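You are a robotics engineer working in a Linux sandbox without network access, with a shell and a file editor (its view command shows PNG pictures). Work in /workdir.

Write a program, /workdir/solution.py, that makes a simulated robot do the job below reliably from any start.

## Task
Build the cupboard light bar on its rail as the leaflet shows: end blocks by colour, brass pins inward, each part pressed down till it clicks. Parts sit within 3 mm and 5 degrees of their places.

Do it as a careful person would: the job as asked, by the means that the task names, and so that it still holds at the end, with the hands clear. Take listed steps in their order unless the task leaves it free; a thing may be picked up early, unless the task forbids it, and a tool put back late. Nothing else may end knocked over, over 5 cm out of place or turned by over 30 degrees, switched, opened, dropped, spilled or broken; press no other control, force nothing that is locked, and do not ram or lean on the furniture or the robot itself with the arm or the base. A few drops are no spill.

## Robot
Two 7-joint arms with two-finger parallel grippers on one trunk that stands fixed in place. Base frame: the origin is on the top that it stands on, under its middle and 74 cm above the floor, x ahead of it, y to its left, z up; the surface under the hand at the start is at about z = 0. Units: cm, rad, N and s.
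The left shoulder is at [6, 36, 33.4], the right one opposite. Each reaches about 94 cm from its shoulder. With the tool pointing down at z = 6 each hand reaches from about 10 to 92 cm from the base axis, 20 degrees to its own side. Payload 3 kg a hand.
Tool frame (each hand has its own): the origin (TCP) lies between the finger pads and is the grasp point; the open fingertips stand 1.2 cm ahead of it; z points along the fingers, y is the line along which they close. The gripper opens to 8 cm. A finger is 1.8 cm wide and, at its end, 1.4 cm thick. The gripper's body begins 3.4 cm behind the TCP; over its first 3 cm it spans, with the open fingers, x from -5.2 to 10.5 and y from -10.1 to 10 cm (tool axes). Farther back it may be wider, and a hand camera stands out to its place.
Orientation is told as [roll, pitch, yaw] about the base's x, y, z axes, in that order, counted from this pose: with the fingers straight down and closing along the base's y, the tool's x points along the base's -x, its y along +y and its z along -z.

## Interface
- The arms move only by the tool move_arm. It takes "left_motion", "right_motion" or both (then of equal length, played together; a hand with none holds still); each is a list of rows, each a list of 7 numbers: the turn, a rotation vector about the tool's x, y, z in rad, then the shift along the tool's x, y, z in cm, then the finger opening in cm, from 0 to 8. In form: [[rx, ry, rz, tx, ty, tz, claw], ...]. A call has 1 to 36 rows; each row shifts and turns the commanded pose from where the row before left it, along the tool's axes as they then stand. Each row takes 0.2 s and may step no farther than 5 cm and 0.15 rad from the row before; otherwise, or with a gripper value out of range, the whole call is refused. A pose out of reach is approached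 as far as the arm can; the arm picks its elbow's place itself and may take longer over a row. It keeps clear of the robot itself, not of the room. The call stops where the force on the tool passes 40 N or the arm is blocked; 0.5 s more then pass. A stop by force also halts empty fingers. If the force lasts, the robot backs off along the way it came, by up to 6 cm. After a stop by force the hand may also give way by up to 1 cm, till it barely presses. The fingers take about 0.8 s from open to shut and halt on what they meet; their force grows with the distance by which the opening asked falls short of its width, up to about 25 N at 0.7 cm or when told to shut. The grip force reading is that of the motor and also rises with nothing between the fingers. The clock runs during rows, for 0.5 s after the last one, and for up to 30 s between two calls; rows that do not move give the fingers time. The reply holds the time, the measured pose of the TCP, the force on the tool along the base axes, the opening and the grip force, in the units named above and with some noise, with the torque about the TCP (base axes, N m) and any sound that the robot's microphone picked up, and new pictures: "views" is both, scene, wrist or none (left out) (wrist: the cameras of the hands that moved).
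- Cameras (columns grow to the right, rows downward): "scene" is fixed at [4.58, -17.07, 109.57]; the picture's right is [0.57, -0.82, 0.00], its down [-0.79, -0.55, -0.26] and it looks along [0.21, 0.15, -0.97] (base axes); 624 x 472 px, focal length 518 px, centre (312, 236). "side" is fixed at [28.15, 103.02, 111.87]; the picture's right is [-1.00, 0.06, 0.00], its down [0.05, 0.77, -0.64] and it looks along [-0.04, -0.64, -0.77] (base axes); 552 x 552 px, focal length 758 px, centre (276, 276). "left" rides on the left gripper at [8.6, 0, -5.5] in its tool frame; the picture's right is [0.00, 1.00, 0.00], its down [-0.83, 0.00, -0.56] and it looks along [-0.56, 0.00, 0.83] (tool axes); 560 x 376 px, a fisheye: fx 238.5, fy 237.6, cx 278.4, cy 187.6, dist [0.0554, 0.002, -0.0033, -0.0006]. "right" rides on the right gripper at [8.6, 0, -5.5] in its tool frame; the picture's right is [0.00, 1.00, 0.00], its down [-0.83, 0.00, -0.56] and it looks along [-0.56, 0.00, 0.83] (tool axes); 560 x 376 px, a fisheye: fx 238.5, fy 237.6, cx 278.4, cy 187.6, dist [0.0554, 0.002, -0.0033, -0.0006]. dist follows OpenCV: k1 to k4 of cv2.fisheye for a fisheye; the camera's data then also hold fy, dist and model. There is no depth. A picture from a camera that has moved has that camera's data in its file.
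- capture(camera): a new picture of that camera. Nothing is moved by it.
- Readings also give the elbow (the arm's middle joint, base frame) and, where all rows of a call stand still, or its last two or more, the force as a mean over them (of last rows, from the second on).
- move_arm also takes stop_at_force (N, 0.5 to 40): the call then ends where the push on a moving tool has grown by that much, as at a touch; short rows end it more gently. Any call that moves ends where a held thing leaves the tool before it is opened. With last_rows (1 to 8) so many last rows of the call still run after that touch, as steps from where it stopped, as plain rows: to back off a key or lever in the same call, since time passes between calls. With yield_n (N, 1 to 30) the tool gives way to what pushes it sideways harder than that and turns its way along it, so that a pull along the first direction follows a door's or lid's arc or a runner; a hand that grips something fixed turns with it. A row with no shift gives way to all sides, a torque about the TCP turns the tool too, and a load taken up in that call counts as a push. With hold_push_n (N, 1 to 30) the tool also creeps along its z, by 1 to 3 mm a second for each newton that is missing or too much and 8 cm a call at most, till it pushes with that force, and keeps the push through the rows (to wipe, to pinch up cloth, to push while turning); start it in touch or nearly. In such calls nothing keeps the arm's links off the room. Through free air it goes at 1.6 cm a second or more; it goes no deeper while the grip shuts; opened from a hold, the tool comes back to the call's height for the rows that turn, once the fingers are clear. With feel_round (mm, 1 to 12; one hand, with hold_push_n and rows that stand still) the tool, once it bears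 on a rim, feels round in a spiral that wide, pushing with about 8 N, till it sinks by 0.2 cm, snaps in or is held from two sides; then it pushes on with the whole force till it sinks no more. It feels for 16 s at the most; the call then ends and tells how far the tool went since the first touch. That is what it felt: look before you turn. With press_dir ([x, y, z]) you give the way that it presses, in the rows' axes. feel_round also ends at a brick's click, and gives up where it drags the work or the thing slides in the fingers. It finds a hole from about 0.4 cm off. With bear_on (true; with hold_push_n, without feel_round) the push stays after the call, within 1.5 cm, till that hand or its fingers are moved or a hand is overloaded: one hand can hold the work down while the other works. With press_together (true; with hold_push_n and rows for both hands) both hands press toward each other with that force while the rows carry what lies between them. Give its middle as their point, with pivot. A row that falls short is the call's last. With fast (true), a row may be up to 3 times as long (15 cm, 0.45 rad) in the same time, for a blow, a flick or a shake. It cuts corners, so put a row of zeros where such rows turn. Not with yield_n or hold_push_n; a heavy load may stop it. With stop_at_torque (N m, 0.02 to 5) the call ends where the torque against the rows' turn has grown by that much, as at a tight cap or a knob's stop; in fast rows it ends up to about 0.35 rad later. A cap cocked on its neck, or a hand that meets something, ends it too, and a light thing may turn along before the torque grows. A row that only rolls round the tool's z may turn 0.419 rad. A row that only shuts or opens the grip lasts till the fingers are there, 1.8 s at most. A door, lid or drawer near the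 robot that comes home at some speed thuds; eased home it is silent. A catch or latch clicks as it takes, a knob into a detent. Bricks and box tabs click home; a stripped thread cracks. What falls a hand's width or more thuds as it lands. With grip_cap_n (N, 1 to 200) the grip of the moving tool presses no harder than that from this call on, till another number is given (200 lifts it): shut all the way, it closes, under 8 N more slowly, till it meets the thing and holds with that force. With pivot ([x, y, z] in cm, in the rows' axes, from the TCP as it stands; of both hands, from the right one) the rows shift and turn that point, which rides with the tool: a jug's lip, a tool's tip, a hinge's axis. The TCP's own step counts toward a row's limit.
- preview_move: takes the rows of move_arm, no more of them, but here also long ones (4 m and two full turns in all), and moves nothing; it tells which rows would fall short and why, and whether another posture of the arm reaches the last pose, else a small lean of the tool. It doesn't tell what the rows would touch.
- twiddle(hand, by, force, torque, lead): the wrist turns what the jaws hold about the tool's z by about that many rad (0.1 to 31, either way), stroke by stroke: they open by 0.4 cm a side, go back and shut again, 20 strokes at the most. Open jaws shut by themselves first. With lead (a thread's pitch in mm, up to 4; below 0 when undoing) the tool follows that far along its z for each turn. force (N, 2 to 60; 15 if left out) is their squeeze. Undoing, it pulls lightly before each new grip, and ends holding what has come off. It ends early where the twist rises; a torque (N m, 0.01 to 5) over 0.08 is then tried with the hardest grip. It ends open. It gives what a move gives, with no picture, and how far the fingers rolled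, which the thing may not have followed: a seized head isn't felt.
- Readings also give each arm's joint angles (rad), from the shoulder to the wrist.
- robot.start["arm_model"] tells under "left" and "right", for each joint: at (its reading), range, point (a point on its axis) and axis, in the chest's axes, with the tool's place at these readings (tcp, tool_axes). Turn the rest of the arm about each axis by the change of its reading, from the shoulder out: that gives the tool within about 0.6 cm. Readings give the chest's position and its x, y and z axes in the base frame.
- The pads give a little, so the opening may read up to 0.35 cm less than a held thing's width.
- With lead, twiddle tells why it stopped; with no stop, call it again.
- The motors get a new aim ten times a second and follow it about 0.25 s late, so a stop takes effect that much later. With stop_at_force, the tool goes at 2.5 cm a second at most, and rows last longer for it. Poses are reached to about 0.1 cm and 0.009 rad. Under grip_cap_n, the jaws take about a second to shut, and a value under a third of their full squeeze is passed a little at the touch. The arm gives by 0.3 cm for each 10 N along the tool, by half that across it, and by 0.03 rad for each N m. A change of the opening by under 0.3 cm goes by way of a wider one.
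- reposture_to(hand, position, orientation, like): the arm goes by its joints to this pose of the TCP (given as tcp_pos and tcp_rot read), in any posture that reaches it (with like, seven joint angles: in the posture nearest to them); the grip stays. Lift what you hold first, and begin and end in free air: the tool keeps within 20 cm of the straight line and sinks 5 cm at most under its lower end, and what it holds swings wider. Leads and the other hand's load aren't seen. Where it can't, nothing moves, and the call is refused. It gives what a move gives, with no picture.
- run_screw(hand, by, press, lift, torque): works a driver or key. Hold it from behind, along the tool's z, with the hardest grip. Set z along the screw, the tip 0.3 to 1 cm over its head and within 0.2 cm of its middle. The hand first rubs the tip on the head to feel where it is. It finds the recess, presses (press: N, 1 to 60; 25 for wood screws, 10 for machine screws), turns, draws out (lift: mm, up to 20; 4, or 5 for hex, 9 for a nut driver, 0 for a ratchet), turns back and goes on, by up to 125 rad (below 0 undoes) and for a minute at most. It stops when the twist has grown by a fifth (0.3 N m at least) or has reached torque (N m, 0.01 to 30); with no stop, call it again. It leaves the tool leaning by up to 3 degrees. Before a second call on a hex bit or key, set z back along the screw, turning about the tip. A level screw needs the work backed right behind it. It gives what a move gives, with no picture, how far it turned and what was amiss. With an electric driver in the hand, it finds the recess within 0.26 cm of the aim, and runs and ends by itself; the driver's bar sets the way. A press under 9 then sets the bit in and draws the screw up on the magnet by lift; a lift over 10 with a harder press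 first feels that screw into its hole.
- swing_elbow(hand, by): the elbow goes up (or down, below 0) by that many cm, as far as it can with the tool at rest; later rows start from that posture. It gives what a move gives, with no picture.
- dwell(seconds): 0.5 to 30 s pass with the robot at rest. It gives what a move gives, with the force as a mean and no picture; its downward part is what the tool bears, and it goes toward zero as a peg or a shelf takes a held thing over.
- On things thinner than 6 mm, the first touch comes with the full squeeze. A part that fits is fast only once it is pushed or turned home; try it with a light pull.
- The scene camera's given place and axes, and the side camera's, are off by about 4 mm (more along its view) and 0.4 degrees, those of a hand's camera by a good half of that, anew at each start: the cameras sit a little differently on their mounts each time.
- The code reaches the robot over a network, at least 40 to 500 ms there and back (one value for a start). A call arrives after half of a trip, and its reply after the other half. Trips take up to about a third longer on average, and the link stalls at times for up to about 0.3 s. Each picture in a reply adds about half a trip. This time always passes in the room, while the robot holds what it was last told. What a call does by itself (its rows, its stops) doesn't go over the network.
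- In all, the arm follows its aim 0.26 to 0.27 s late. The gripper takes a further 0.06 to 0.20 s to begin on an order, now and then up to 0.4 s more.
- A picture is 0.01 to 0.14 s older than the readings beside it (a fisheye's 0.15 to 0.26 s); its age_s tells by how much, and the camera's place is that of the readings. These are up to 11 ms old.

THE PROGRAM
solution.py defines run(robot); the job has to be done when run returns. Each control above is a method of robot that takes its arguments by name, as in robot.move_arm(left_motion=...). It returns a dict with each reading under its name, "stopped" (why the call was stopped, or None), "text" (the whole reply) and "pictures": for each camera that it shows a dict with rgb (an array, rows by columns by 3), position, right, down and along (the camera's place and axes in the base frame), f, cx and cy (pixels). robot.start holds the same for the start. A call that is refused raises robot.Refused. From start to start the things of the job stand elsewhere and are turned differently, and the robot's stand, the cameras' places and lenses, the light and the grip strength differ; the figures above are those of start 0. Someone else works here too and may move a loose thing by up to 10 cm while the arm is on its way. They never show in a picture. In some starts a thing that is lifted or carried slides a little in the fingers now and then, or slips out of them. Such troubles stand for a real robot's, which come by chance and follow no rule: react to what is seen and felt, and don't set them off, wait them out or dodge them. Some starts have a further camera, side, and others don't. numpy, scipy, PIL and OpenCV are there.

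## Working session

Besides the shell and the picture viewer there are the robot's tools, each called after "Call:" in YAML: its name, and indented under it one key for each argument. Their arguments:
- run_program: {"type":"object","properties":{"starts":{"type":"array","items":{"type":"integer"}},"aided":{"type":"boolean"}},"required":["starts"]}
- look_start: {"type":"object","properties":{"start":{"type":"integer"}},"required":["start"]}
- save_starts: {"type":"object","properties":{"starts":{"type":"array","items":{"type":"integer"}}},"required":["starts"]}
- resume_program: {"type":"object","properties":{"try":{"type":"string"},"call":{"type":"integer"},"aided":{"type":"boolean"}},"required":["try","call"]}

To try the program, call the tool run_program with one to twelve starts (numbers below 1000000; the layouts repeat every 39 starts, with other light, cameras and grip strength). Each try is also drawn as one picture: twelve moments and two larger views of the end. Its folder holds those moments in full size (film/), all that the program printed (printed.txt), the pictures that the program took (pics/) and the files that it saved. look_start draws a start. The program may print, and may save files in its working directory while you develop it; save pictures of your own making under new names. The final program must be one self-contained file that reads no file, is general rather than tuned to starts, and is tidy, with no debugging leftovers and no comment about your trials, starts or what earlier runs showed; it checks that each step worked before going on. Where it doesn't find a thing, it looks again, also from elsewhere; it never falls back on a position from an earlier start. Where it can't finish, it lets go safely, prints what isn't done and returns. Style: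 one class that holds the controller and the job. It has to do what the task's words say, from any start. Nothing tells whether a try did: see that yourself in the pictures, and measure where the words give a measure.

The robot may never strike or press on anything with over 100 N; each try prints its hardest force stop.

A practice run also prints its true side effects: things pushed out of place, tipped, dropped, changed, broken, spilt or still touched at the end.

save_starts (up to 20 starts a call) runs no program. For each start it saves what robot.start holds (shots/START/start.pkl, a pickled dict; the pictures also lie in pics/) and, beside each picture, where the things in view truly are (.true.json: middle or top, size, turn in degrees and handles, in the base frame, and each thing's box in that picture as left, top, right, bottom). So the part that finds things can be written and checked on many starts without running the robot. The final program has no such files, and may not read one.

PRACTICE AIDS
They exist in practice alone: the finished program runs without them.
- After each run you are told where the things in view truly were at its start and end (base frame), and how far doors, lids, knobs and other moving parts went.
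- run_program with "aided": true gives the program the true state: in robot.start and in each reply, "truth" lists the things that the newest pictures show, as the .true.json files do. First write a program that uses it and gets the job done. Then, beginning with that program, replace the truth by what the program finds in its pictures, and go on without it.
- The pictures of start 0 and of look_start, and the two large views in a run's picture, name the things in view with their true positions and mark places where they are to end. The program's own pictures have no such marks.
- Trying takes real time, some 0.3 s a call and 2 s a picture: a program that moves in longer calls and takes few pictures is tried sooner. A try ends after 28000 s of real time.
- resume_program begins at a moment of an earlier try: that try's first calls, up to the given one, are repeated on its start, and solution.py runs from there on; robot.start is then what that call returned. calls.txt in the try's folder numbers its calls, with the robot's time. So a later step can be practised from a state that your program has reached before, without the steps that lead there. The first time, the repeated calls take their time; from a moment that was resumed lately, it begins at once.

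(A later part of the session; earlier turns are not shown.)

```bash
cd /workdir/dev; cat plan.py; cat build.py dbg.py replay.py
```

```text
from sight import *
#--
ENTRY = {'lamp': 0.6, 'power block': 0.6, 'sensor block': 0.6, 'link': 0.8, 'cover': 1.4}
TIP_HEIGHT = {'cover': 1.0, 'rail': 0.2}
PLAY = 0.9
CARRY_HEIGHT = 4.1
LOOK_HEIGHT = 5.5


def shortfall(gap, least, wanted):
    """The price of a clearance: nothing from the wanted one up, endless below the least."""
    return np.where(gap < least, np.inf, 6 * (np.maximum(0, wanted - gap) / (wanted - least)) ** 2)


def cheapest(cost, count):
    order = np.argsort(cost)[:count]
    return order[np.isfinite(cost[order])]


class Plan(Sight):
    def __init__(self, robot):
        super().__init__(robot)
        self.shunned = []

    def outline(self, kind):
        length, width, _ = SIZE[kind]
        return np.array([(x, y, 0.6) for x in np.linspace(-length, length, int(length) + 2) for y in (-width, width)])

    def grips(self, kind, awkward):
        """Ways to take a thing. Each has the tool's pose in the thing's frame before and after the fingers have
        drawn it to their middle, the opening to come with, the width between the pads, and a price."""
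        length, width, _ = SIZE[kind]
        loose = awkward and kind != 'rail'
        turn, slide, pitch, roll, skew, side = np.array(list(product(
            (0, 2, 1, -1) if loose and length < 3.6 else (0, 2), (0, 1, -1, 2, -2) if awkward else (0, 1, -1),
            (0, 0.25, -0.2, 0.5) + (0.7, -0.38) * loose, (0,) + (0.15, -0.15) * loose,
            (0,) + (0.35, -0.35) * loose, (0,) + (1, -1) * loose))).T
        half, other = np.where(turn % 2, length, width), np.where(turn % 2, width, length)
        span = half / np.cos(skew) + 1.2 * abs(np.tan(skew))
        opening = np.where(side, 8, 2 * span + PLAY)
        tips = np.array(list(product((-0.9, 0.9), (-1, 1), (1.2,)))) * np.c_[opening * 0 + 1, opening / 2 + 1.4, opening * 0 + 1][:, None]
        lean = pose(roll=roll, pitch=pitch) @ DOWN
        height = np.where(roll, 0.2, TIP_HEIGHT.get(kind, 0.6)) - apply(lean, tips)[..., 2].min(1)
        base = pose(z=height, yaw=turn * np.pi / 2) @ pose(slide * (other * 0.3 if kind != 'rail' else 5))
        price = 1.2 * abs(slide) + 7 * abs(pitch) + 40 * abs(roll) + 2 * (turn % 2) + 12 * abs(skew) + 5 * abs(side)
        keep = (opening <= 8) & ~((side != 0) & ((roll != 0) | (span > 2.8)))
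        before = base @ pose(yaw=skew) @ pose(y=side * (3.55 - span)) @ lean
        return before[keep], (base @ lean)[keep], opening[keep], 2 * half[keep], price[keep]

    def stance_cost(self, tools, openings, but):
        """The price of the room that the hand has in these poses; the things named in but don't count."""
        centres, radii = self.hand_balls(tools, openings)
        room, body = self.hand_gaps(tools, openings)
        things = np.full(room.shape, 9.)
        for thing in self.loose + [self.rail]:
            if not any(thing is one for one in but):
                near = self.box_gap(thing, tools[..., :3, 3]) < 15
                things[near] = np.minimum(things[near], (self.box_gap(thing, centres[near]) - radii).min(-1))
        table = (centres[..., 8:, 2] - radii[8:]).min(-1)
        return shortfall(room, 0.3, 3) + shortfall(body, 0.1, 2) + shortfall(things, -0.1, 0.6) + shortfall(table, 0.4, 1.5)

    def posture_cost(self, hand, q):
        room, body = self.gaps(hand, q, 4, with_hand=False)
        return self.strain(hand, q) + shortfall(room, 0.2, 2) + shortfall(body, -0.3, 1.5)

    def reach_cost(self, hand, tools):
        q, good = self.postures(hand, tools)
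        cost = np.where(good, self.posture_cost(hand, q), np.inf).reshape(len(tools), -1).min(1)
        return cost + np.maximum(0, -tools[:, 1, 3] * SIDE[hand] - 8) / 10

    def blind_cost(self, tools):
        """Along a bare stretch of the rail the camera finds nothing to measure from."""
        marks = np.array([-23, 23] + [part.place[0, 3] for part in self.seated])
        camera = (np.linalg.inv(self.rail.pose) @ tools @ np.r_[CAMERA, 1])[..., 0]
        return 5.0 * (abs(camera[..., None] - marks).min(-1) > 5)

    def pairings(self, hand, thing, goals, prices, awkward):
        """Grips and goals for a thing, priced by the two ends of the way alone."""
        before, after, openings, widths, cost = self.grips(thing.kind, awkward)
        picks = thing.pose @ before
        cost = cost + self.stance_cost(picks, openings, [thing])
        cost += sum(6 * (np.linalg.norm(picks - pick, axis=(1, 2)) < 2) for other, pick in self.shunned if other == hand)
        chosen = cheapest(cost, 200)
        cost[chosen] += self.reach_cost(hand, picks[chosen]) if len(chosen) else 0
        for index in chosen[cheapest(cost[chosen], 14)]:
            drops = goals @ after[index]
            total = cost[index] + prices + np.linalg.norm((drops - picks[index])[:, :2, 3], axis=-1) / 30 + 0.7 * (hand != self.busy)
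            total += self.stance_cost(drops, widths[index] + PLAY, [thing] + [self.rail] * (not awkward)) + (0 if awkward else self.blind_cost(drops))
            for goal in cheapest(total, 6):
                yield SimpleNamespace(cost=total[goal], hand=hand, thing=thing, pick=picks[index], grip=after[index],
                                      opening=openings[index], width=widths[index], goal=goals[goal])

    def routes(self, plan):
        """The plan with its best way through the air, once for either sense of the turn."""
        along = np.linspace(0, 1, 28)
        start = plan.pick @ np.linalg.inv(plan.grip)
        turn = wrap(heading(plan.goal) - heading(start))
        line = start[:2, 3] + along[:, None] * (plan.goal - start)[:2, 3]
        dragged = plan.thing is self.rail
        choices = [(0, 0, 0.)] if dragged else product((0, 3, -3, 7, -7, 13), (0, 0.25), (0, 7))
        bulge, delay, extra = np.array(list(choices)).T[..., None]
        swell = np.minimum(1, 5 * np.minimum(along, 1 - along))
        for angle in (turn, turn - 2 * np.pi * np.sign(turn)):
            if abs(angle) > (1 if dragged else 5):
                continue
            frames = pose(line[:, 0] + bulge * swell, line[:, 1], (0.05 if dragged else CARRY_HEIGHT) + extra * swell,
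                          yaw=heading(start) + angle * ramp(along, delay, 1 - delay))
            room, body = (gap.min(-1) for gap in self.hand_gaps(frames @ plan.grip, plan.width))
            load = apply(frames, self.outline(plan.thing.kind))
            room = np.minimum(room, self.room_gap(load).min((1, 2)))
            over_rail = (abs(apply(np.linalg.inv(self.rail.pose), frames[..., :3, 3])[..., 1]) < 4).mean(1) * np.linalg.norm(line[-1] - line[0])
            cost = shortfall(room, 0.3, 2.5) + shortfall(body, 0.1, 1.5) + (abs(bulge) / 10 + extra / 2 + delay / 2)[:, 0] + over_rail / 10
            if np.isfinite(cost.min()):
                yield SimpleNamespace(**{**vars(plan), 'route': frames[cost.argmin()] @ plan.grip, 'cost': plan.cost + cost.min() + abs(angle) / 3})

    def with_postures(self, hand, plans):
        """Completes plans by the posture in which the arm best follows their way; drops those that it can't follow."""
        paths = np.array([[raised(plan.pick, LOOK_HEIGHT), plan.pick, *plan.route, plan.goal @ plan.grip] for plan in plans])
        starts, costs = [], []
        for sense in (1, -1):
            q, good = self.postures(hand, paths[:, ::sense][:, 0])
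            start, cost = np.zeros_like(q), np.full(len(q), np.inf)
            if good.any():
                track, followed = self.follow(hand, q[good], np.repeat(paths[:, ::sense], len(POSTURES), 0)[good])
                start[good], cost[good] = track[:, ::sense][:, 0], np.where(followed, self.posture_cost(hand, track).max(1), np.inf)
            starts.append(start.reshape(len(plans), -1, 7))
            costs.append(cost.reshape(len(plans), -1))
        for plan, start, cost in zip(plans, np.hstack(starts), np.hstack(costs)):
            if np.isfinite(cost.min()):
                plan.posture, plan.cost = start[cost.argmin()], plan.cost + cost.min() - plan.reach
                yield plan

    def plans(self, things, goals, prices=0, awkward=False):
        """Plans that carry one of the things to one of the goals, the cheapest first."""
        queue, ready = [], []
        for hand in HANDS:
            pairings = [plan for thing in things for plan in self.pairings(hand, thing, goals, prices, awkward)]
            pairings = sorted(pairings, key=lambda plan: plan.cost)[:120]
            for plan, reach in zip(pairings, self.reach_cost(hand, np.array([plan.goal @ plan.grip for plan in pairings])) if pairings else ()):
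                plan.reach, plan.cost = reach / 2, plan.cost + reach
                queue += [plan] * bool(np.isfinite(reach))
        queue = sorted(queue, key=lambda plan: plan.cost)[:96]
        while queue:
            batch, queue = [routed for plan in queue[:12] for routed in self.routes(plan)], queue[12:]
            for hand in {plan.hand for plan in batch}:
                ready += self.with_postures(hand, [plan for plan in batch if plan.hand == hand])
            ready.sort(key=lambda plan: plan.cost)
            while ready and (not queue or ready[0].cost < queue[0].cost + 3):
                yield ready.pop(0)

    def free_places(self, kind):
        places = [pose(u, 0, z, yaw=yaw) for u, z, yaw in PLACES[kind]]
        return [place for place in places if not any(part.kind == kind and abs(part.place[0, 3] - place[0, 3]) < 1 for part in self.seated)]

    def mounting_plans(self, parts):
        kind = parts[0].kind
        goals = np.array([self.rail.pose @ place @ pose(yaw=flip) for place in self.free_places(kind) for flip in (0, np.pi)[:1 if 'block' in kind else 2]])
        return self.plans(parts, goals)

    def shifting_plans(self, parts, rail):
        """Plans that lay a part on a free spot of the table, clear of the rail also in this pose, where it is easy to take."""
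        kind = parts[0].kind
        middle = self.rail.pose[1, 3]
        x, y, yaw = np.meshgrid(np.arange(14, self.wall - 15, 2.), middle + np.arange(-36, 37, 2.), np.arange(8) * np.pi / 4)
        spots = pose(x.ravel(), y.ravel(), yaw=yaw.ravel())
        rims = apply(spots, self.outline(kind))
        gaps = [self.box_gap(thing, rims) for thing in self.loose + [self.rail, rail]] + [self.room_gap(rims) - 1]
        spots = spots[np.min(gaps, (0, 2)) > 2.3]
        prices = np.minimum(self.stance_cost(spots[:, None] @ pose(z=2, yaw=np.array([0, np.pi])) @ DOWN, 5, []), 8).sum(1)
        prices += sum(np.maximum(0, 32 - np.linalg.norm(spots[:, :2, 3] - arm.points[0, :2], axis=1)) / 3 for arm in self.arms.values())
        targets = np.array([(rail.pose @ place)[:2, 3] for place in self.free_places(kind)])
        prices += np.linalg.norm(spots[:, None, :2, 3] - targets, axis=-1).min(1) / 10
        best = cheapest(prices, 120)
        return self.plans(parts, spots[best], prices[best], awkward=True)

    def rail_cost(self, frames):
        """For poses of the rail, the price of the room that the hand has at the tightest of the places still free."""
        grips = pose(z=2, yaw=np.array([0, np.pi])) @ DOWN
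        places = np.array([place for kind in PLACES for place in self.free_places(kind)])
        room, body = self.hand_gaps(frames[:, None, None] @ places[:, None] @ grips, 4)
        tight = (np.maximum(0, 2 - room) + np.maximum(0, 2 - body)).min(2).max(1)
        rims = apply(frames, self.outline('rail'))
        return tight + 3 * np.maximum(0, 1.5 - np.minimum(self.room_gap(rims), self.body_gap(rims)).min(1))

    def better_rail_pose(self):
        """Where to draw the rail to if it lies too near the robot or the clutter for the hand; None if it lies well."""
        now = self.rail_cost(self.rail.pose[None])[0]
        if now < 1.2:
            return None
        shifts = np.array([shift for shift in product(np.arange(-4.4, 4.5, 0.8), np.arange(-3, 3.1, 1.5), np.arange(-0.3, 0.31, 0.05)) if np.hypot(*shift[:2]) < 4.5])
        frames = pose(*(self.rail.pose[:2, 3] + shifts[:, :2]).T, yaw=heading(self.rail.pose) + shifts[:, 2])
        cost = self.rail_cost(frames) + np.hypot(*shifts[:, :2].T) / 15 + abs(shifts[:, 2])
        return frames[cost.argmin()] if cost.min() < now - 0.4 else None
"""Merges the mixins into one class; with 'final', strips the debug hooks."""
import re,sys
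final='final' in sys.argv
heads,inits,bodies=[],[],[]
for name in ('motion','sight','plan','job'):
    s=open(f'/workdir/dev/{name}.py').read().split('#--\n')[-1]
    head,body=re.split(r'^class .*:\n',s,flags=re.M)
    m=re.match(r'    def __init__\(self, robot\):\n((?:        .*\n)+)\n',body)
    inits.append(m.group(1).replace('        super().__init__(robot)\n','')); bodies.append(body[m.end():].rstrip()+'\n'); heads.append(head)
consts,funcs=[],[]
for h in heads:
    i=h.find('\ndef '); consts.append((h if i<0 else h[:i]).strip()); funcs+=[h[i:].strip()] if i>=0 else []
titles=['Arms','Sight','Planning','The job']
out='\n\n'.join(consts)+'\n\n\n'+'\n\n\n'.join(funcs)+'\n\n\nclass LightBar:\n    """Builds the cupboard light bar on its rail."""\n\n    def __init__(self, robot):\n'+''.join(inits)+''.join(f'\n    # {t}\n\n{b}' for t,b in zip(titles,bodies))
out=out.replace('def debug(*args):\n    pass\n\n\n','')
if final: out=re.sub(r'^ *debug\(.*\n','',out,flags=re.M).replace('Refused as error:','Refused:')
else: out+=open('/workdir/dev/dbg.py').read()
out+='\n\ndef run(robot):\n    LightBar(robot).run()\n'
if not final:
    for extra in [a for a in sys.argv[1:] if a.endswith('.py')]: out+=open(extra).read()
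open('/workdir/solution.py','w').write(out); compile(out,'s','exec'); print(len(out.split('\n')),'lines')


import pickle as _pk, time as _time
np.set_printoptions(suppress=True, precision=2, linewidth=200)
_N = [0]
def _rv(T): return np.degrees(Rotation.from_matrix(T[:3, :3]).as_rotvec())
def _keep(m, name, views, **more):
    _N[0] += 1
    out = [dict(cam=v.camera, frame=v.frame, read=v.read, pic=dict(v.pic, rgb=cv2.imencode('.png', v.pic['rgb'])[1])) for v in views]
    state = {k: getattr(m, k) for k in ('rail', 'loose', 'seated', 'mounts', 'wall', 'table_hues')}
    _pk.dump(dict(start={k: v for k, v in m.robot.start.items() if k != 'pictures'}, views=out, state=state, **more), open(f'{_N[0]:03d}_{name}.pkl', 'wb'))
    return _N[0]
_view_of = LightBar.view_of
def _vo(self, camera, picture):
    v = _view_of(self, camera, picture); v.pic = picture
    v.read = {k: x for k, x in self.reply.items() if k not in ('pictures', 'text')}
    return v
LightBar.view_of = _vo
def debug(m, what, *a):
    t = m.reply['time']
    if isinstance(what, dict):
        if what.get('stopped') and 'as much as was asked' not in what['stopped'] or 'out of reach' in what['text'] or what.get('heard') not in (None, 'snap'):
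            print(f'  {t:.0f} REPLY', [l[:200] for l in what['text'].split('\n') if not l.startswith(('left_', 'right_', 'chest', 'time', 'head', 'truth'))])
    elif what == 'survey':
        print(f'{t:.0f} survey #{_keep(m, "survey", a[0])} views {len(a[0])} found {len(a[1])} kept {len(m.loose)} seated {len(m.seated)} wall {m.wall} rail', m.rail.pose[:2, 3], '%.1f' % np.degrees(heading(m.rail.pose)), 'sup %.2f' % m.rail.support, 'goal', m.rail_goal is not None, 'cpu %.0f' % _time.process_time())
    elif what == 'plan':
        p = a[0]; g = np.linalg.inv(p.thing.pose) @ p.pick @ DOWN
        print(f'{t:.0f} plan', p.thing.kind, p.thing.pose[:2, 3].round(1), '->', p.goal[:3, 3].round(1), p.hand, 'cost %.1f' % p.cost, 'grip', g[:3, 3].round(1), Rotation.from_matrix(g[:3, :3]).as_euler('xyz').round(2), 'q', p.posture.round(1))
    elif what == 'pre':
        v, w, before = a; D = np.linalg.inv(before) @ w.pose
        print(f'  pre #{_keep(m, "pre", [v], thing=w, before=before)} sup %.2f' % w.support, D[:2, 3], '%.1f' % _rv(D)[2])
    elif what == 'loose':
        m._slid = a[1]
    elif what == 'measure':
        p, v, rail, mount = a; D = np.linalg.inv(rail) @ m.rail.pose; H = np.linalg.inv(m.tool(p.hand) @ p.held) @ p.thing.pose; M = np.linalg.inv(mount) @ m.mounts[p.hand]
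        print(f'  meas #{_keep(m, "meas", [v], thing=p.thing, held=p.held, mount=mount, rail0=rail)} rail %.2f' % m.rail.support, D[:2, 3], '%.2f su %.2f' % (_rv(D)[2], m.rail.spread[0]), '| part %.2f' % p.thing.support, H[:3, 3], _rv(H)[1:].round(1), 'loose', m._slid[[0, 2], 3], '%.1f' % _rv(m._slid)[1], '| mount', M[:3, 3], _rv(M))
    elif what in ('lower', 'before', 'press'):
        p, seat, x = a; T = m.tool(p.hand); e = (T - seat)[:3, 3] @ m.rail.pose[:3, :3]
        if what != 'lower' or not x: print(f'  {what}', x, e, 'CLICK' * m.clicked, m.reply[p.hand + '_force'])
    elif what == 'seated':
        print(f'  {t:.0f} SEATED', a[0].thing.kind, len(m.seated))
    elif what == 'setback':
        print(f'  {t:.0f} at', m.busy, m.busy and (m.tool(m.busy)[:3, 3], m.reply[m.busy + '_opening']))
    else:
        print(f'  {t:.0f}', str(what)[:300])
import sys,time,pickle,glob,copy; sys.path.insert(0,'/workdir/dev')
from job import *; import util
from tclose import draw
np.set_printoptions(suppress=True,precision=2,linewidth=170)
def rv(T): return np.degrees(Rotation.from_matrix(T[:3,:3]).as_rotvec())
def load(run,n=None):
    f=run if n is None else glob.glob(f'/workdir/runs/{run}/{n:03d}_*.pkl')[0]
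    d=pickle.load(open(f,'rb')); m=Job(SimpleNamespace(start=d['start'])); vars(m).update(d['state']); V=[]
    for v in d['views']:
        m.reply=v['read']; V.append(m.view_of(v['cam'],dict(v['pic'],rgb=cv2.imdecode(v['pic']['rgb'],1))))
    m.aim={h:m.tool(h) for h in HANDS}
    return m,V,d
if __name__=='__main__':
    ims=[]
    for a in sys.argv[2:]:
        m,V,d=load(sys.argv[1],int(a)); t=d['thing']
        S=4; im=draw(m,V[0],[m.rail,t] if t is not m.rail else [t],S); c=(m.project(V[0],t.pose[None,:3,3])[0]*S).astype(int)
        ims.append(np.pad(im,((400,400),(400,400),(0,0)))[c[1]+400-260:c[1]+400+260,c[0]+400-230:c[0]+400+230])
    util.sheet(ims,4,'a.png')
```

```bash
cd /workdir/dev; cat job.py; cat tplan.py util.py
```

```text
from plan import *
#--
RAIL_KNOWN = (0.3, 0.3, 1e-3, 1e-4, 1e-4, 0.02)
HELD_FIRMLY = (0.15, 0.1, 0.04, 0.004, 0.006, 0.006)
HELD_ANYHOW = (0.6, 0.1, 0.4, 0.004, 0.2, 0.006)
SETBACKS = 14


class Job(Plan):
    def __init__(self, robot):
        super().__init__(robot)
        self.rail_goal = None
        self.carried = None

    def gaze(self, spots):
        """Pictures from above these spots (x, y, z, facing), by whichever hand gets there."""
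        vantages = [vantage for vantage in (self.vantage(spot[:3], spot[3]) for spot in spots) if vantage]
        views = []
        for hand, q in sorted(vantages, key=lambda vantage: vantage[0] != (self.busy or 'left')):
            if self.travel(hand, q):
                self.set_fingers(hand, 8)
                views.append(self.look(hand))
        return views

    def survey(self):
        """Finds the rail, the loose parts and all that stands in the way."""
        for hand in HANDS:
            self.park(hand)
            self.set_fingers(hand, 8)
        views = [self.look(camera) for camera in ('scene',) + HANDS]
        self.find_wall(views)
        rail = self.find_rail(views)
        for x in (15, 35):
            if rail is None:
                views += self.gaze([(x, y, 42, 0) for y in (65, 35, 5, -25)])
                rail = self.find_rail(views)
        require(rail, 'the rail is not in sight')
        x, y = rail.pose[:2, 3]
        rows = ((-10, 0, (36, 12, -12, -34)), (6, -np.pi / 2, (40, 14)), (6, np.pi / 2, (-14, -38)), (24, np.pi, (34, 0, -32)))
        views += self.gaze([(x + dx, y + dy, CLUTTER_HEIGHT + 7, facing) for dx, facing, column in rows for dy in column])
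        self.fit([rail], views, (1.0, 0.6, 0.3), calibrate=('scene',))
        moved = self.rail is None or abs(apply(rail.pose, self.outline('rail')) - apply(self.rail.pose, self.outline('rail'))).max() > 2
        self.rail = rail
        self.find_wall(views)
        parts = self.find_parts(views, (0, y - 55), (self.wall, y + 55), ('scene',) + HANDS)
        self.loose = [part for kind in PLACES for part in [part for part in parts if part.kind == kind][:len(self.free_places(kind))]]
        self.map_room(views)
        if moved:
            self.rail_goal = self.better_rail_pose()
        debug(self, 'survey', views, parts)

    def check_parts(self, view, wanted):
        """Brings the loose parts near the hand up to date; they must all still be where they were."""
        near = [part for part in self.loose + [wanted] * (wanted is self.rail) if np.linalg.norm((part.pose - wanted.pose)[:2, 3]) < 13]
        before = wanted.pose
        self.fit([wanted], [view], (0.6, 0.3, 0.15, 0.1), [RAIL_KNOWN if wanted is self.rail else FLAT])
        debug(self, 'pre', view, wanted, before)
        require(wanted.support > 0.55 and np.linalg.norm((wanted.pose - before)[:2, 3]) < 1, f'the {wanted.kind} is not where it was')
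        self.find_pin(wanted, [view])
        require(abs(wrap(heading(wanted.pose) - heading(before))) < 0.2, f'the {wanted.kind} lies another way round')

    def take(self, plans):
        """Grips a thing by the first of these plans that the arm can follow; returns that plan."""
        for plan in islice(plans, 6):
            hand, thing = plan.hand, plan.thing
            debug(self, 'plan', plan)
            if not self.travel(hand, plan.posture):
                continue
            if self.can_follow(hand, [plan.pick, *plan.route, plan.goal @ plan.grip]):
                break
            debug(self, 'preview fails')
        else:
            raise RuntimeError('there is no way to the next part')
        self.shunned.append((hand, plan.pick))
        self.set_fingers(hand, plan.opening)
        offset = np.linalg.inv(thing.pose) @ plan.pick
        self.check_parts(self.look(hand), thing)
        pick = thing.pose @ offset
        require(self.move(hand, [raised(pick, 2.6)], step=1, rest=1), 'the hand did not get to the part')
        self.settle(hand, raised(pick, 2.2))
        require(self.move(hand, [raised(pick, 0.2)], step=0.35, stop_at_force=7), 'the fingers met something')
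        self.settle(hand, pick)
        plan.held = pose(*(np.linalg.inv(self.tool(hand)) @ pick)[:3, 3] * (1, 0, 1)) @ np.linalg.inv(plan.grip)
        self.set_fingers(hand, 0)
        self.carried = plan
        self.check_grip(plan)
        return plan

    def check_grip(self, plan):
        require(-0.45 < self.reply[plan.hand + '_opening'] - plan.width < plan.opening - plan.width - 0.6, f'the {plan.thing.kind} is not in the hand')

    def carry(self, plan):
        arrived = self.move(plan.hand, plan.route[:1], step=1.5) and self.move(plan.hand, plan.route[1:], rest=2)
        self.check_grip(plan)
        require(arrived, f'the {plan.thing.kind} did not get there')

    def release(self, hand):
        self.set_fingers(hand, self.reply[hand + '_opening'] + PLAY)
        self.carried = None
        self.move(hand, [raised(self.aim[hand], LOOK_HEIGHT)], step=1.5)

    def lay_down(self, plan, goal):
        self.move(plan.hand, [raised(goal, 1.5)], step=1, stop_at_force=6) and self.move(plan.hand, [raised(goal, -0.5)], step=0.2, stop_at_force=3)
        plan.thing.pose = self.tool(plan.hand) @ plan.held
        plan.thing.pose = pose(*plan.thing.pose[:2, 3], yaw=heading(plan.thing.pose))
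        self.release(plan.hand)

    def shift(self, plans):
        """Moves a loose part, or the rail, to a better spot on the table."""
        plan = self.take(plans)
        self.carry(plan)
        self.lay_down(plan, plan.goal @ plan.grip)
        self.shunned.pop()

    def measure(self, plan):
        """Finds the rail and the part in the hand in one picture, so that the camera's own errors cancel."""
        hand, part = plan.hand, plan.thing
        view, tool, mount, rail = self.look(hand), self.tool(hand), self.mounts[hand], self.rail.pose
        part.pose = tool @ plan.held
        self.fit([self.rail, part], [view], (0.8, 0.4, 0.2, 0.1), [RAIL_KNOWN, HELD_ANYHOW], (hand,), 0.3)
        slid = np.linalg.inv(tool @ plan.held) @ part.pose
        debug(self, 'loose', plan, slid, mount)
        if abs(slid[2, 3]) < 0.15 and abs(slid[2, 0]) < 0.05:
            part.pose, self.mounts[hand] = tool @ plan.held @ pose(*slid[:2, 3]), mount
            self.fit([self.rail, part], [view], (0.2, 0.1, 0.1), [RAIL_KNOWN, HELD_FIRMLY], (hand,), 0.3)
        debug(self, 'measure', plan, view, rail, mount)
        self.mounts[hand] = mount
        if self.rail.support < 0.45:
            self.rail.pose = rail
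            raise RuntimeError('the rail is not where it was')
        require(part.support > 0.5 and abs(slid[2, 0]) < 0.25, f'the {part.kind} has slid in the fingers')
        return np.linalg.inv(tool) @ part.pose

    def press_home(self, plan, place):
        """Lines the part up by sight and presses it down; tells whether it clicked into its seat."""
        hand, entry = plan.hand, ENTRY[plan.thing.kind] + 0.2
        self.clicked = False
        for attempt in range(8):
            held = self.measure(plan)
            seat = self.rail.pose @ place @ np.linalg.inv(held)
            height = self.tool(hand)[2, 3] - seat[2, 3]
            self.settle(hand, raised(seat, max(height, entry)))
            if height > entry + 0.4:
                free = self.move(hand, [raised(seat, entry)], step=0.3, stop_at_force=4)
                debug(self, 'lower', plan, seat, free)
                self.move(hand, [] if free else [raised(self.aim[hand], 0.3)], rest=1)
                continue
            debug(self, 'before', plan, seat, None)
            for force in (12, 25):
                self.move(hand, [raised(seat, -1.2)], step=0.1, stop_at_force=force)
                height = self.tool(hand)[2, 3] - seat[2, 3]
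                debug(self, 'press', plan, seat, force)
                if self.clicked and height < 0.25:
                    return True
                if height > entry - 0.3:
                    break
            self.check_grip(plan)
            self.move(hand, [raised(seat, entry)], step=0.3, rest=2)
        return False

    def mount(self, plans):
        plan = self.take(plans)
        part = plan.thing
        place = np.linalg.inv(self.rail.pose) @ plan.goal
        self.carry(plan)
        require(self.press_home(plan, place), f'the {part.kind} does not click in')
        part.place = pose(*np.round(place[:3, 3], 2), yaw=np.pi * (place[0, 0] < 0))
        self.loose = [other for other in self.loose if other is not part]
        self.seated.append(part)
        self.shunned.pop()
        self.release(plan.hand)
        debug(self, 'seated', plan)

    def make_room(self):
        """Draws the rail to where the hand can work on it, after clearing its way."""
        goal = SimpleNamespace(kind='rail', pose=self.rail_goal)
        for part in self.loose:
            if self.box_gap(goal, apply(part.pose, self.outline(part.kind))).min() < 1.4:
                return self.shift(self.shifting_plans([part], goal))
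        self.shift(self.plans([self.rail], goal.pose[None], awkward=True))
        self.rail_goal = None
        self.survey()

    def next_step(self, kind):
        """Mounts one part of this kind, or first moves one that lies awkwardly to a better spot."""
        parts = [part for part in self.loose if part.kind == kind]
        require(parts, f'no {kind} is in sight')
        direct = self.mounting_plans(parts)
        best = next(direct, None)
        if best is None or best.cost > 12 and not hasattr(best.thing, 'shifted'):
            shifts = self.shifting_plans([best.thing] if best else parts, self.rail)
            other = next(shifts, None)
            require(best or other, f'there is no way to take the {kind}')
            if best is None or other and other.cost < best.cost:
                other.thing.shifted = True
                return self.shift(chain([other], shifts))
        self.mount(chain([best], direct))

    def let_go(self):
        """Puts what the hand holds back where it came from and gets the hand clear."""
        plan, hand = self.carried, self.busy
        if plan and self.reply[hand + '_opening'] > 0.5:
            nearest = np.linalg.norm((plan.route - self.tool(hand))[:, :2], axis=(1, 2)).argmin()
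            self.move(hand, [raised(self.aim[hand], plan.route[nearest, 2, 3] - self.aim[hand][2, 3])], step=1)
            self.move(hand, plan.route[nearest::-1])
            self.lay_down(plan, raised(self.aim[hand], plan.pick[2, 3] - self.aim[hand][2, 3]))
        elif hand and self.aim[hand][2, 3] < 7:
            self.move(hand, [raised(self.aim[hand], LOOK_HEIGHT)], step=1.5)
        self.carried = None

    def missing(self):
        return [kind for kind in PLACES for _ in self.free_places(kind)]

    def run(self):
        for _ in range(SETBACKS):
            try:
                self.survey()
                for _ in range(60):
                    if not self.missing():
                        break
                    self.make_room() if self.rail_goal is not None else self.next_step(self.missing()[0])
                break
            except (RuntimeError, self.robot.Refused) as trouble:
                print(f'Setback: {trouble}.')
                debug(self, 'setback')
                self.let_go()
        for hand in HANDS:
            self.park(hand)
        print('Not mounted: ' + ', '.join(self.missing()) if self.missing() else 'The light bar is built.')
import tsight,os,pickle
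from tsight import *
from plan import *
def prepared(n,cls=Plan):
    f=f'/tmp/prep{n}.pkl'
    d=util.survey(n); m=cls(SimpleNamespace(start=d['start']))
    if not os.path.exists(f):
        m,V=setup(n,cls); m.rail=r=m.find_rail(V[:3]); m.find_wall(V[:3]); m.fit([r],V,(1,.6,.3),calibrate=('scene',))
        c=r.pose[:2,3]; m.loose=m.find_parts(V,(0,c[1]-50),(m.wall,c[1]+50),('scene',)+HANDS); m.find_wall(V); m.map_room(V)
        pickle.dump({k:getattr(m,k) for k in('rail','loose','wall','field','corner')},open(f,'wb'))
    vars(m).update(pickle.load(open(f,'rb'))); m.reply=d['views'][0]['read']; return m
def show(tag,p,t0):
    g=np.linalg.inv(p.thing.pose)@p.pick@DOWN
    print('  ',tag,p.thing.kind,p.thing.pose[:2,3].round(0),'->',p.goal[:2,3].round(0),p.hand,'cost %.1f'%p.cost,'grip',g[:3,3].round(1),Rotation.from_matrix(g[:3,:3]).as_euler('xyz').round(2),'q',p.posture.round(1),'%.1fs'%(time.time()-t0))
if __name__=='__main__':
  for n in map(int,sys.argv[1:]):
    m=prepared(n); print(n,len(m.loose),'rail cost',m.rail_cost(m.rail.pose[None]))
    B=m.better_rail_pose()
    if B is not None:
        print('  better',B[:2,3]-m.rail.pose[:2,3],heading(B)-heading(m.rail.pose),m.rail_cost(B[None])); ghost=SimpleNamespace(kind='rail',pose=B)
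        for part in m.loose:
            if m.box_gap(ghost,apply(part.pose,m.outline(part.kind))).min()<1.5:
                t0=time.time(); p=next(m.shifting_plans([part],ghost),None)
                if p: show('clear',p,t0); part.pose=p.goal
                else: print('  CANNOT clear',part.kind,part.pose[:2,3])
        t0=time.time(); p=next(m.plans([m.rail],B[None],0,True),None)
        if p: show('drag',p,t0)
        else: print('  CANNOT drag')
        m.rail.pose=B
    for kind in PLACES:
        for _ in range(12):
            parts=[p for p in m.loose if p.kind==kind]
            if not parts: break
            t0=time.time(); p=next(m.mounting_plans(parts),None)
            if p and p.cost>12 and not getattr(p.thing,'shifted',0):
                p2=next(m.shifting_plans([p.thing],m.rail),None)
                if p2 and p2.cost<p.cost: show('prefer shift to %.0f'%p.cost,p2,t0); p2.thing.pose=p2.goal; p2.thing.shifted=1; continue
            if p:
                if p.cost>10: show('mount',p,t0)
                m.busy=p.hand; m.loose=[x for x in m.loose if x is not p.thing]; p.thing.place=np.linalg.inv(m.rail.pose)@p.goal; m.seated.append(p.thing); continue
            p=next(m.shifting_plans(parts,m.rail),None)
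            if p: show('shift',p,t0); p.thing.pose=p.goal
            else: print('  CANNOT',kind,[x.pose[:2,3].round(1) for x in parts]); break
import numpy as np, cv2, pickle, json
from PIL import Image
def load(f):
    if f.endswith('.pkl'): return pickle.load(open(f,'rb'))['pic']
    d=json.load(open(f[:-4]+'.json')); d['rgb']=np.array(Image.open(f).convert('RGB')); return d
def project(c,P):
    P=np.asarray(P,float); d=P-np.asarray(c['position'])
    x=d@np.asarray(c['right']); y=d@np.asarray(c['down']); z=d@np.asarray(c['along'])
    if c.get('model')=='fisheye':
        r=np.hypot(x,y)+1e-12; th=np.arctan2(r,z); k=c['dist']; t2=th*th
        td=th*(1+t2*(k[0]+t2*(k[1]+t2*(k[2]+t2*k[3]))))
        return np.stack([c['cx']+c['f']*td*x/r,c['cy']+c['fy']*td*y/r],-1)
    return np.stack([c['cx']+c['f']*x/z,c['cy']+c['f']*y/z],-1)
def ray(c,uv):
    uv=np.asarray(uv,float)
    x=(uv[...,0]-c['cx'])/c['f']; y=(uv[...,1]-c['cy'])/c.get('fy',c['f']); z=np.ones_like(x)
    if c.get('model')=='fisheye':
        td=np.hypot(x,y)+1e-12; th=td.copy(); k=c['dist']
        for _ in range(10):
            t2=th*th; th=td/(1+t2*(k[0]+t2*(k[1]+t2*(k[2]+t2*k[3]))))
        x,y,z=np.sin(th)*x/td,np.sin(th)*y/td,np.cos(th)
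    return x[...,None]*np.asarray(c['right'])+y[...,None]*np.asarray(c['down'])+z[...,None]*np.asarray(c['along'])
def onz(c,uv,z):
    r=ray(c,uv); p=np.asarray(c['position']); return p+r*((z-p[2])/r[...,2])[...,None]
def plane(c,o,ex,ey,w,h,res):
    u=(np.arange(int(w/res))+.5)*res-w/2; v=(np.arange(int(h/res))+.5)*res-h/2
    P=np.asarray(o,float)+u[None,:,None]*np.asarray(ex,float)+v[:,None,None]*np.asarray(ey,float)
    uv=project(c,P).astype(np.float32)
    return cv2.remap(c['rgb'],uv[...,0],uv[...,1],cv2.INTER_CUBIC)
def sheet(ims,cols,name,gain=1.0):
    h=max(i.shape[0] for i in ims); w=max(i.shape[1] for i in ims)
    W=np.zeros((h*((len(ims)+cols-1)//cols),w*cols,3),np.uint8)
    for j,i in enumerate(ims):
        if i.ndim==2: i=np.dstack([i]*3)
        W[(j//cols)*h:(j//cols)*h+i.shape[0],(j%cols)*w:(j%cols)*w+i.shape[1]]=np.clip(i*gain,0,255)
    Image.fromarray(W).save(name)
def grid(im,w,h,res,step=1.0):
    im=im.copy()
    for u in np.arange(-int(w/2/step),int(w/2/step)+1)*step:
        x=int(round((u+w/2)/res-.5)); cv2.line(im,(x,0),(x,10),(0,255,0),1); cv2.putText(im,'%g'%u,(x+2,22),0,0.4,(0,255,0))
        for v in np.arange(-int(h/2/step),int(h/2/step)+1)*step:
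            y=int(round((v+h/2)/res-.5)); cv2.circle(im,(x,y),1,(0,255,0),-1)
    return im
def top(c,x,y,z,yaw,w,h,res=0.02,g=True):
    a=np.radians(yaw); ex=[np.cos(a),np.sin(a),0]; ey=[np.sin(a),-np.cos(a),0]
    im=plane(c,[x,y,z],ex,ey,w,h,res)
    return grid(im,w,h,res) if g else im
import glob
def start(s): return pickle.load(open(f'/workdir/shots/{s}/start.pkl','rb'))
def truth(s):
    th={}
    for f in glob.glob(f'/workdir/shots/{s}/pics/*.true.json'):
        for t in json.load(open(f))['things']: th[(t['name'],tuple(t['centre']))]=t
    return list(th.values())
def survey(n):
    f=sorted(glob.glob(f'/workdir/runs/*_start{n}/survey.pkl'))[-1]; d=pickle.load(open(f,'rb'))
    for v in d['views']: v['pic']['rgb']=cv2.imdecode(v['pic']['rgb'],1)
    return d
```

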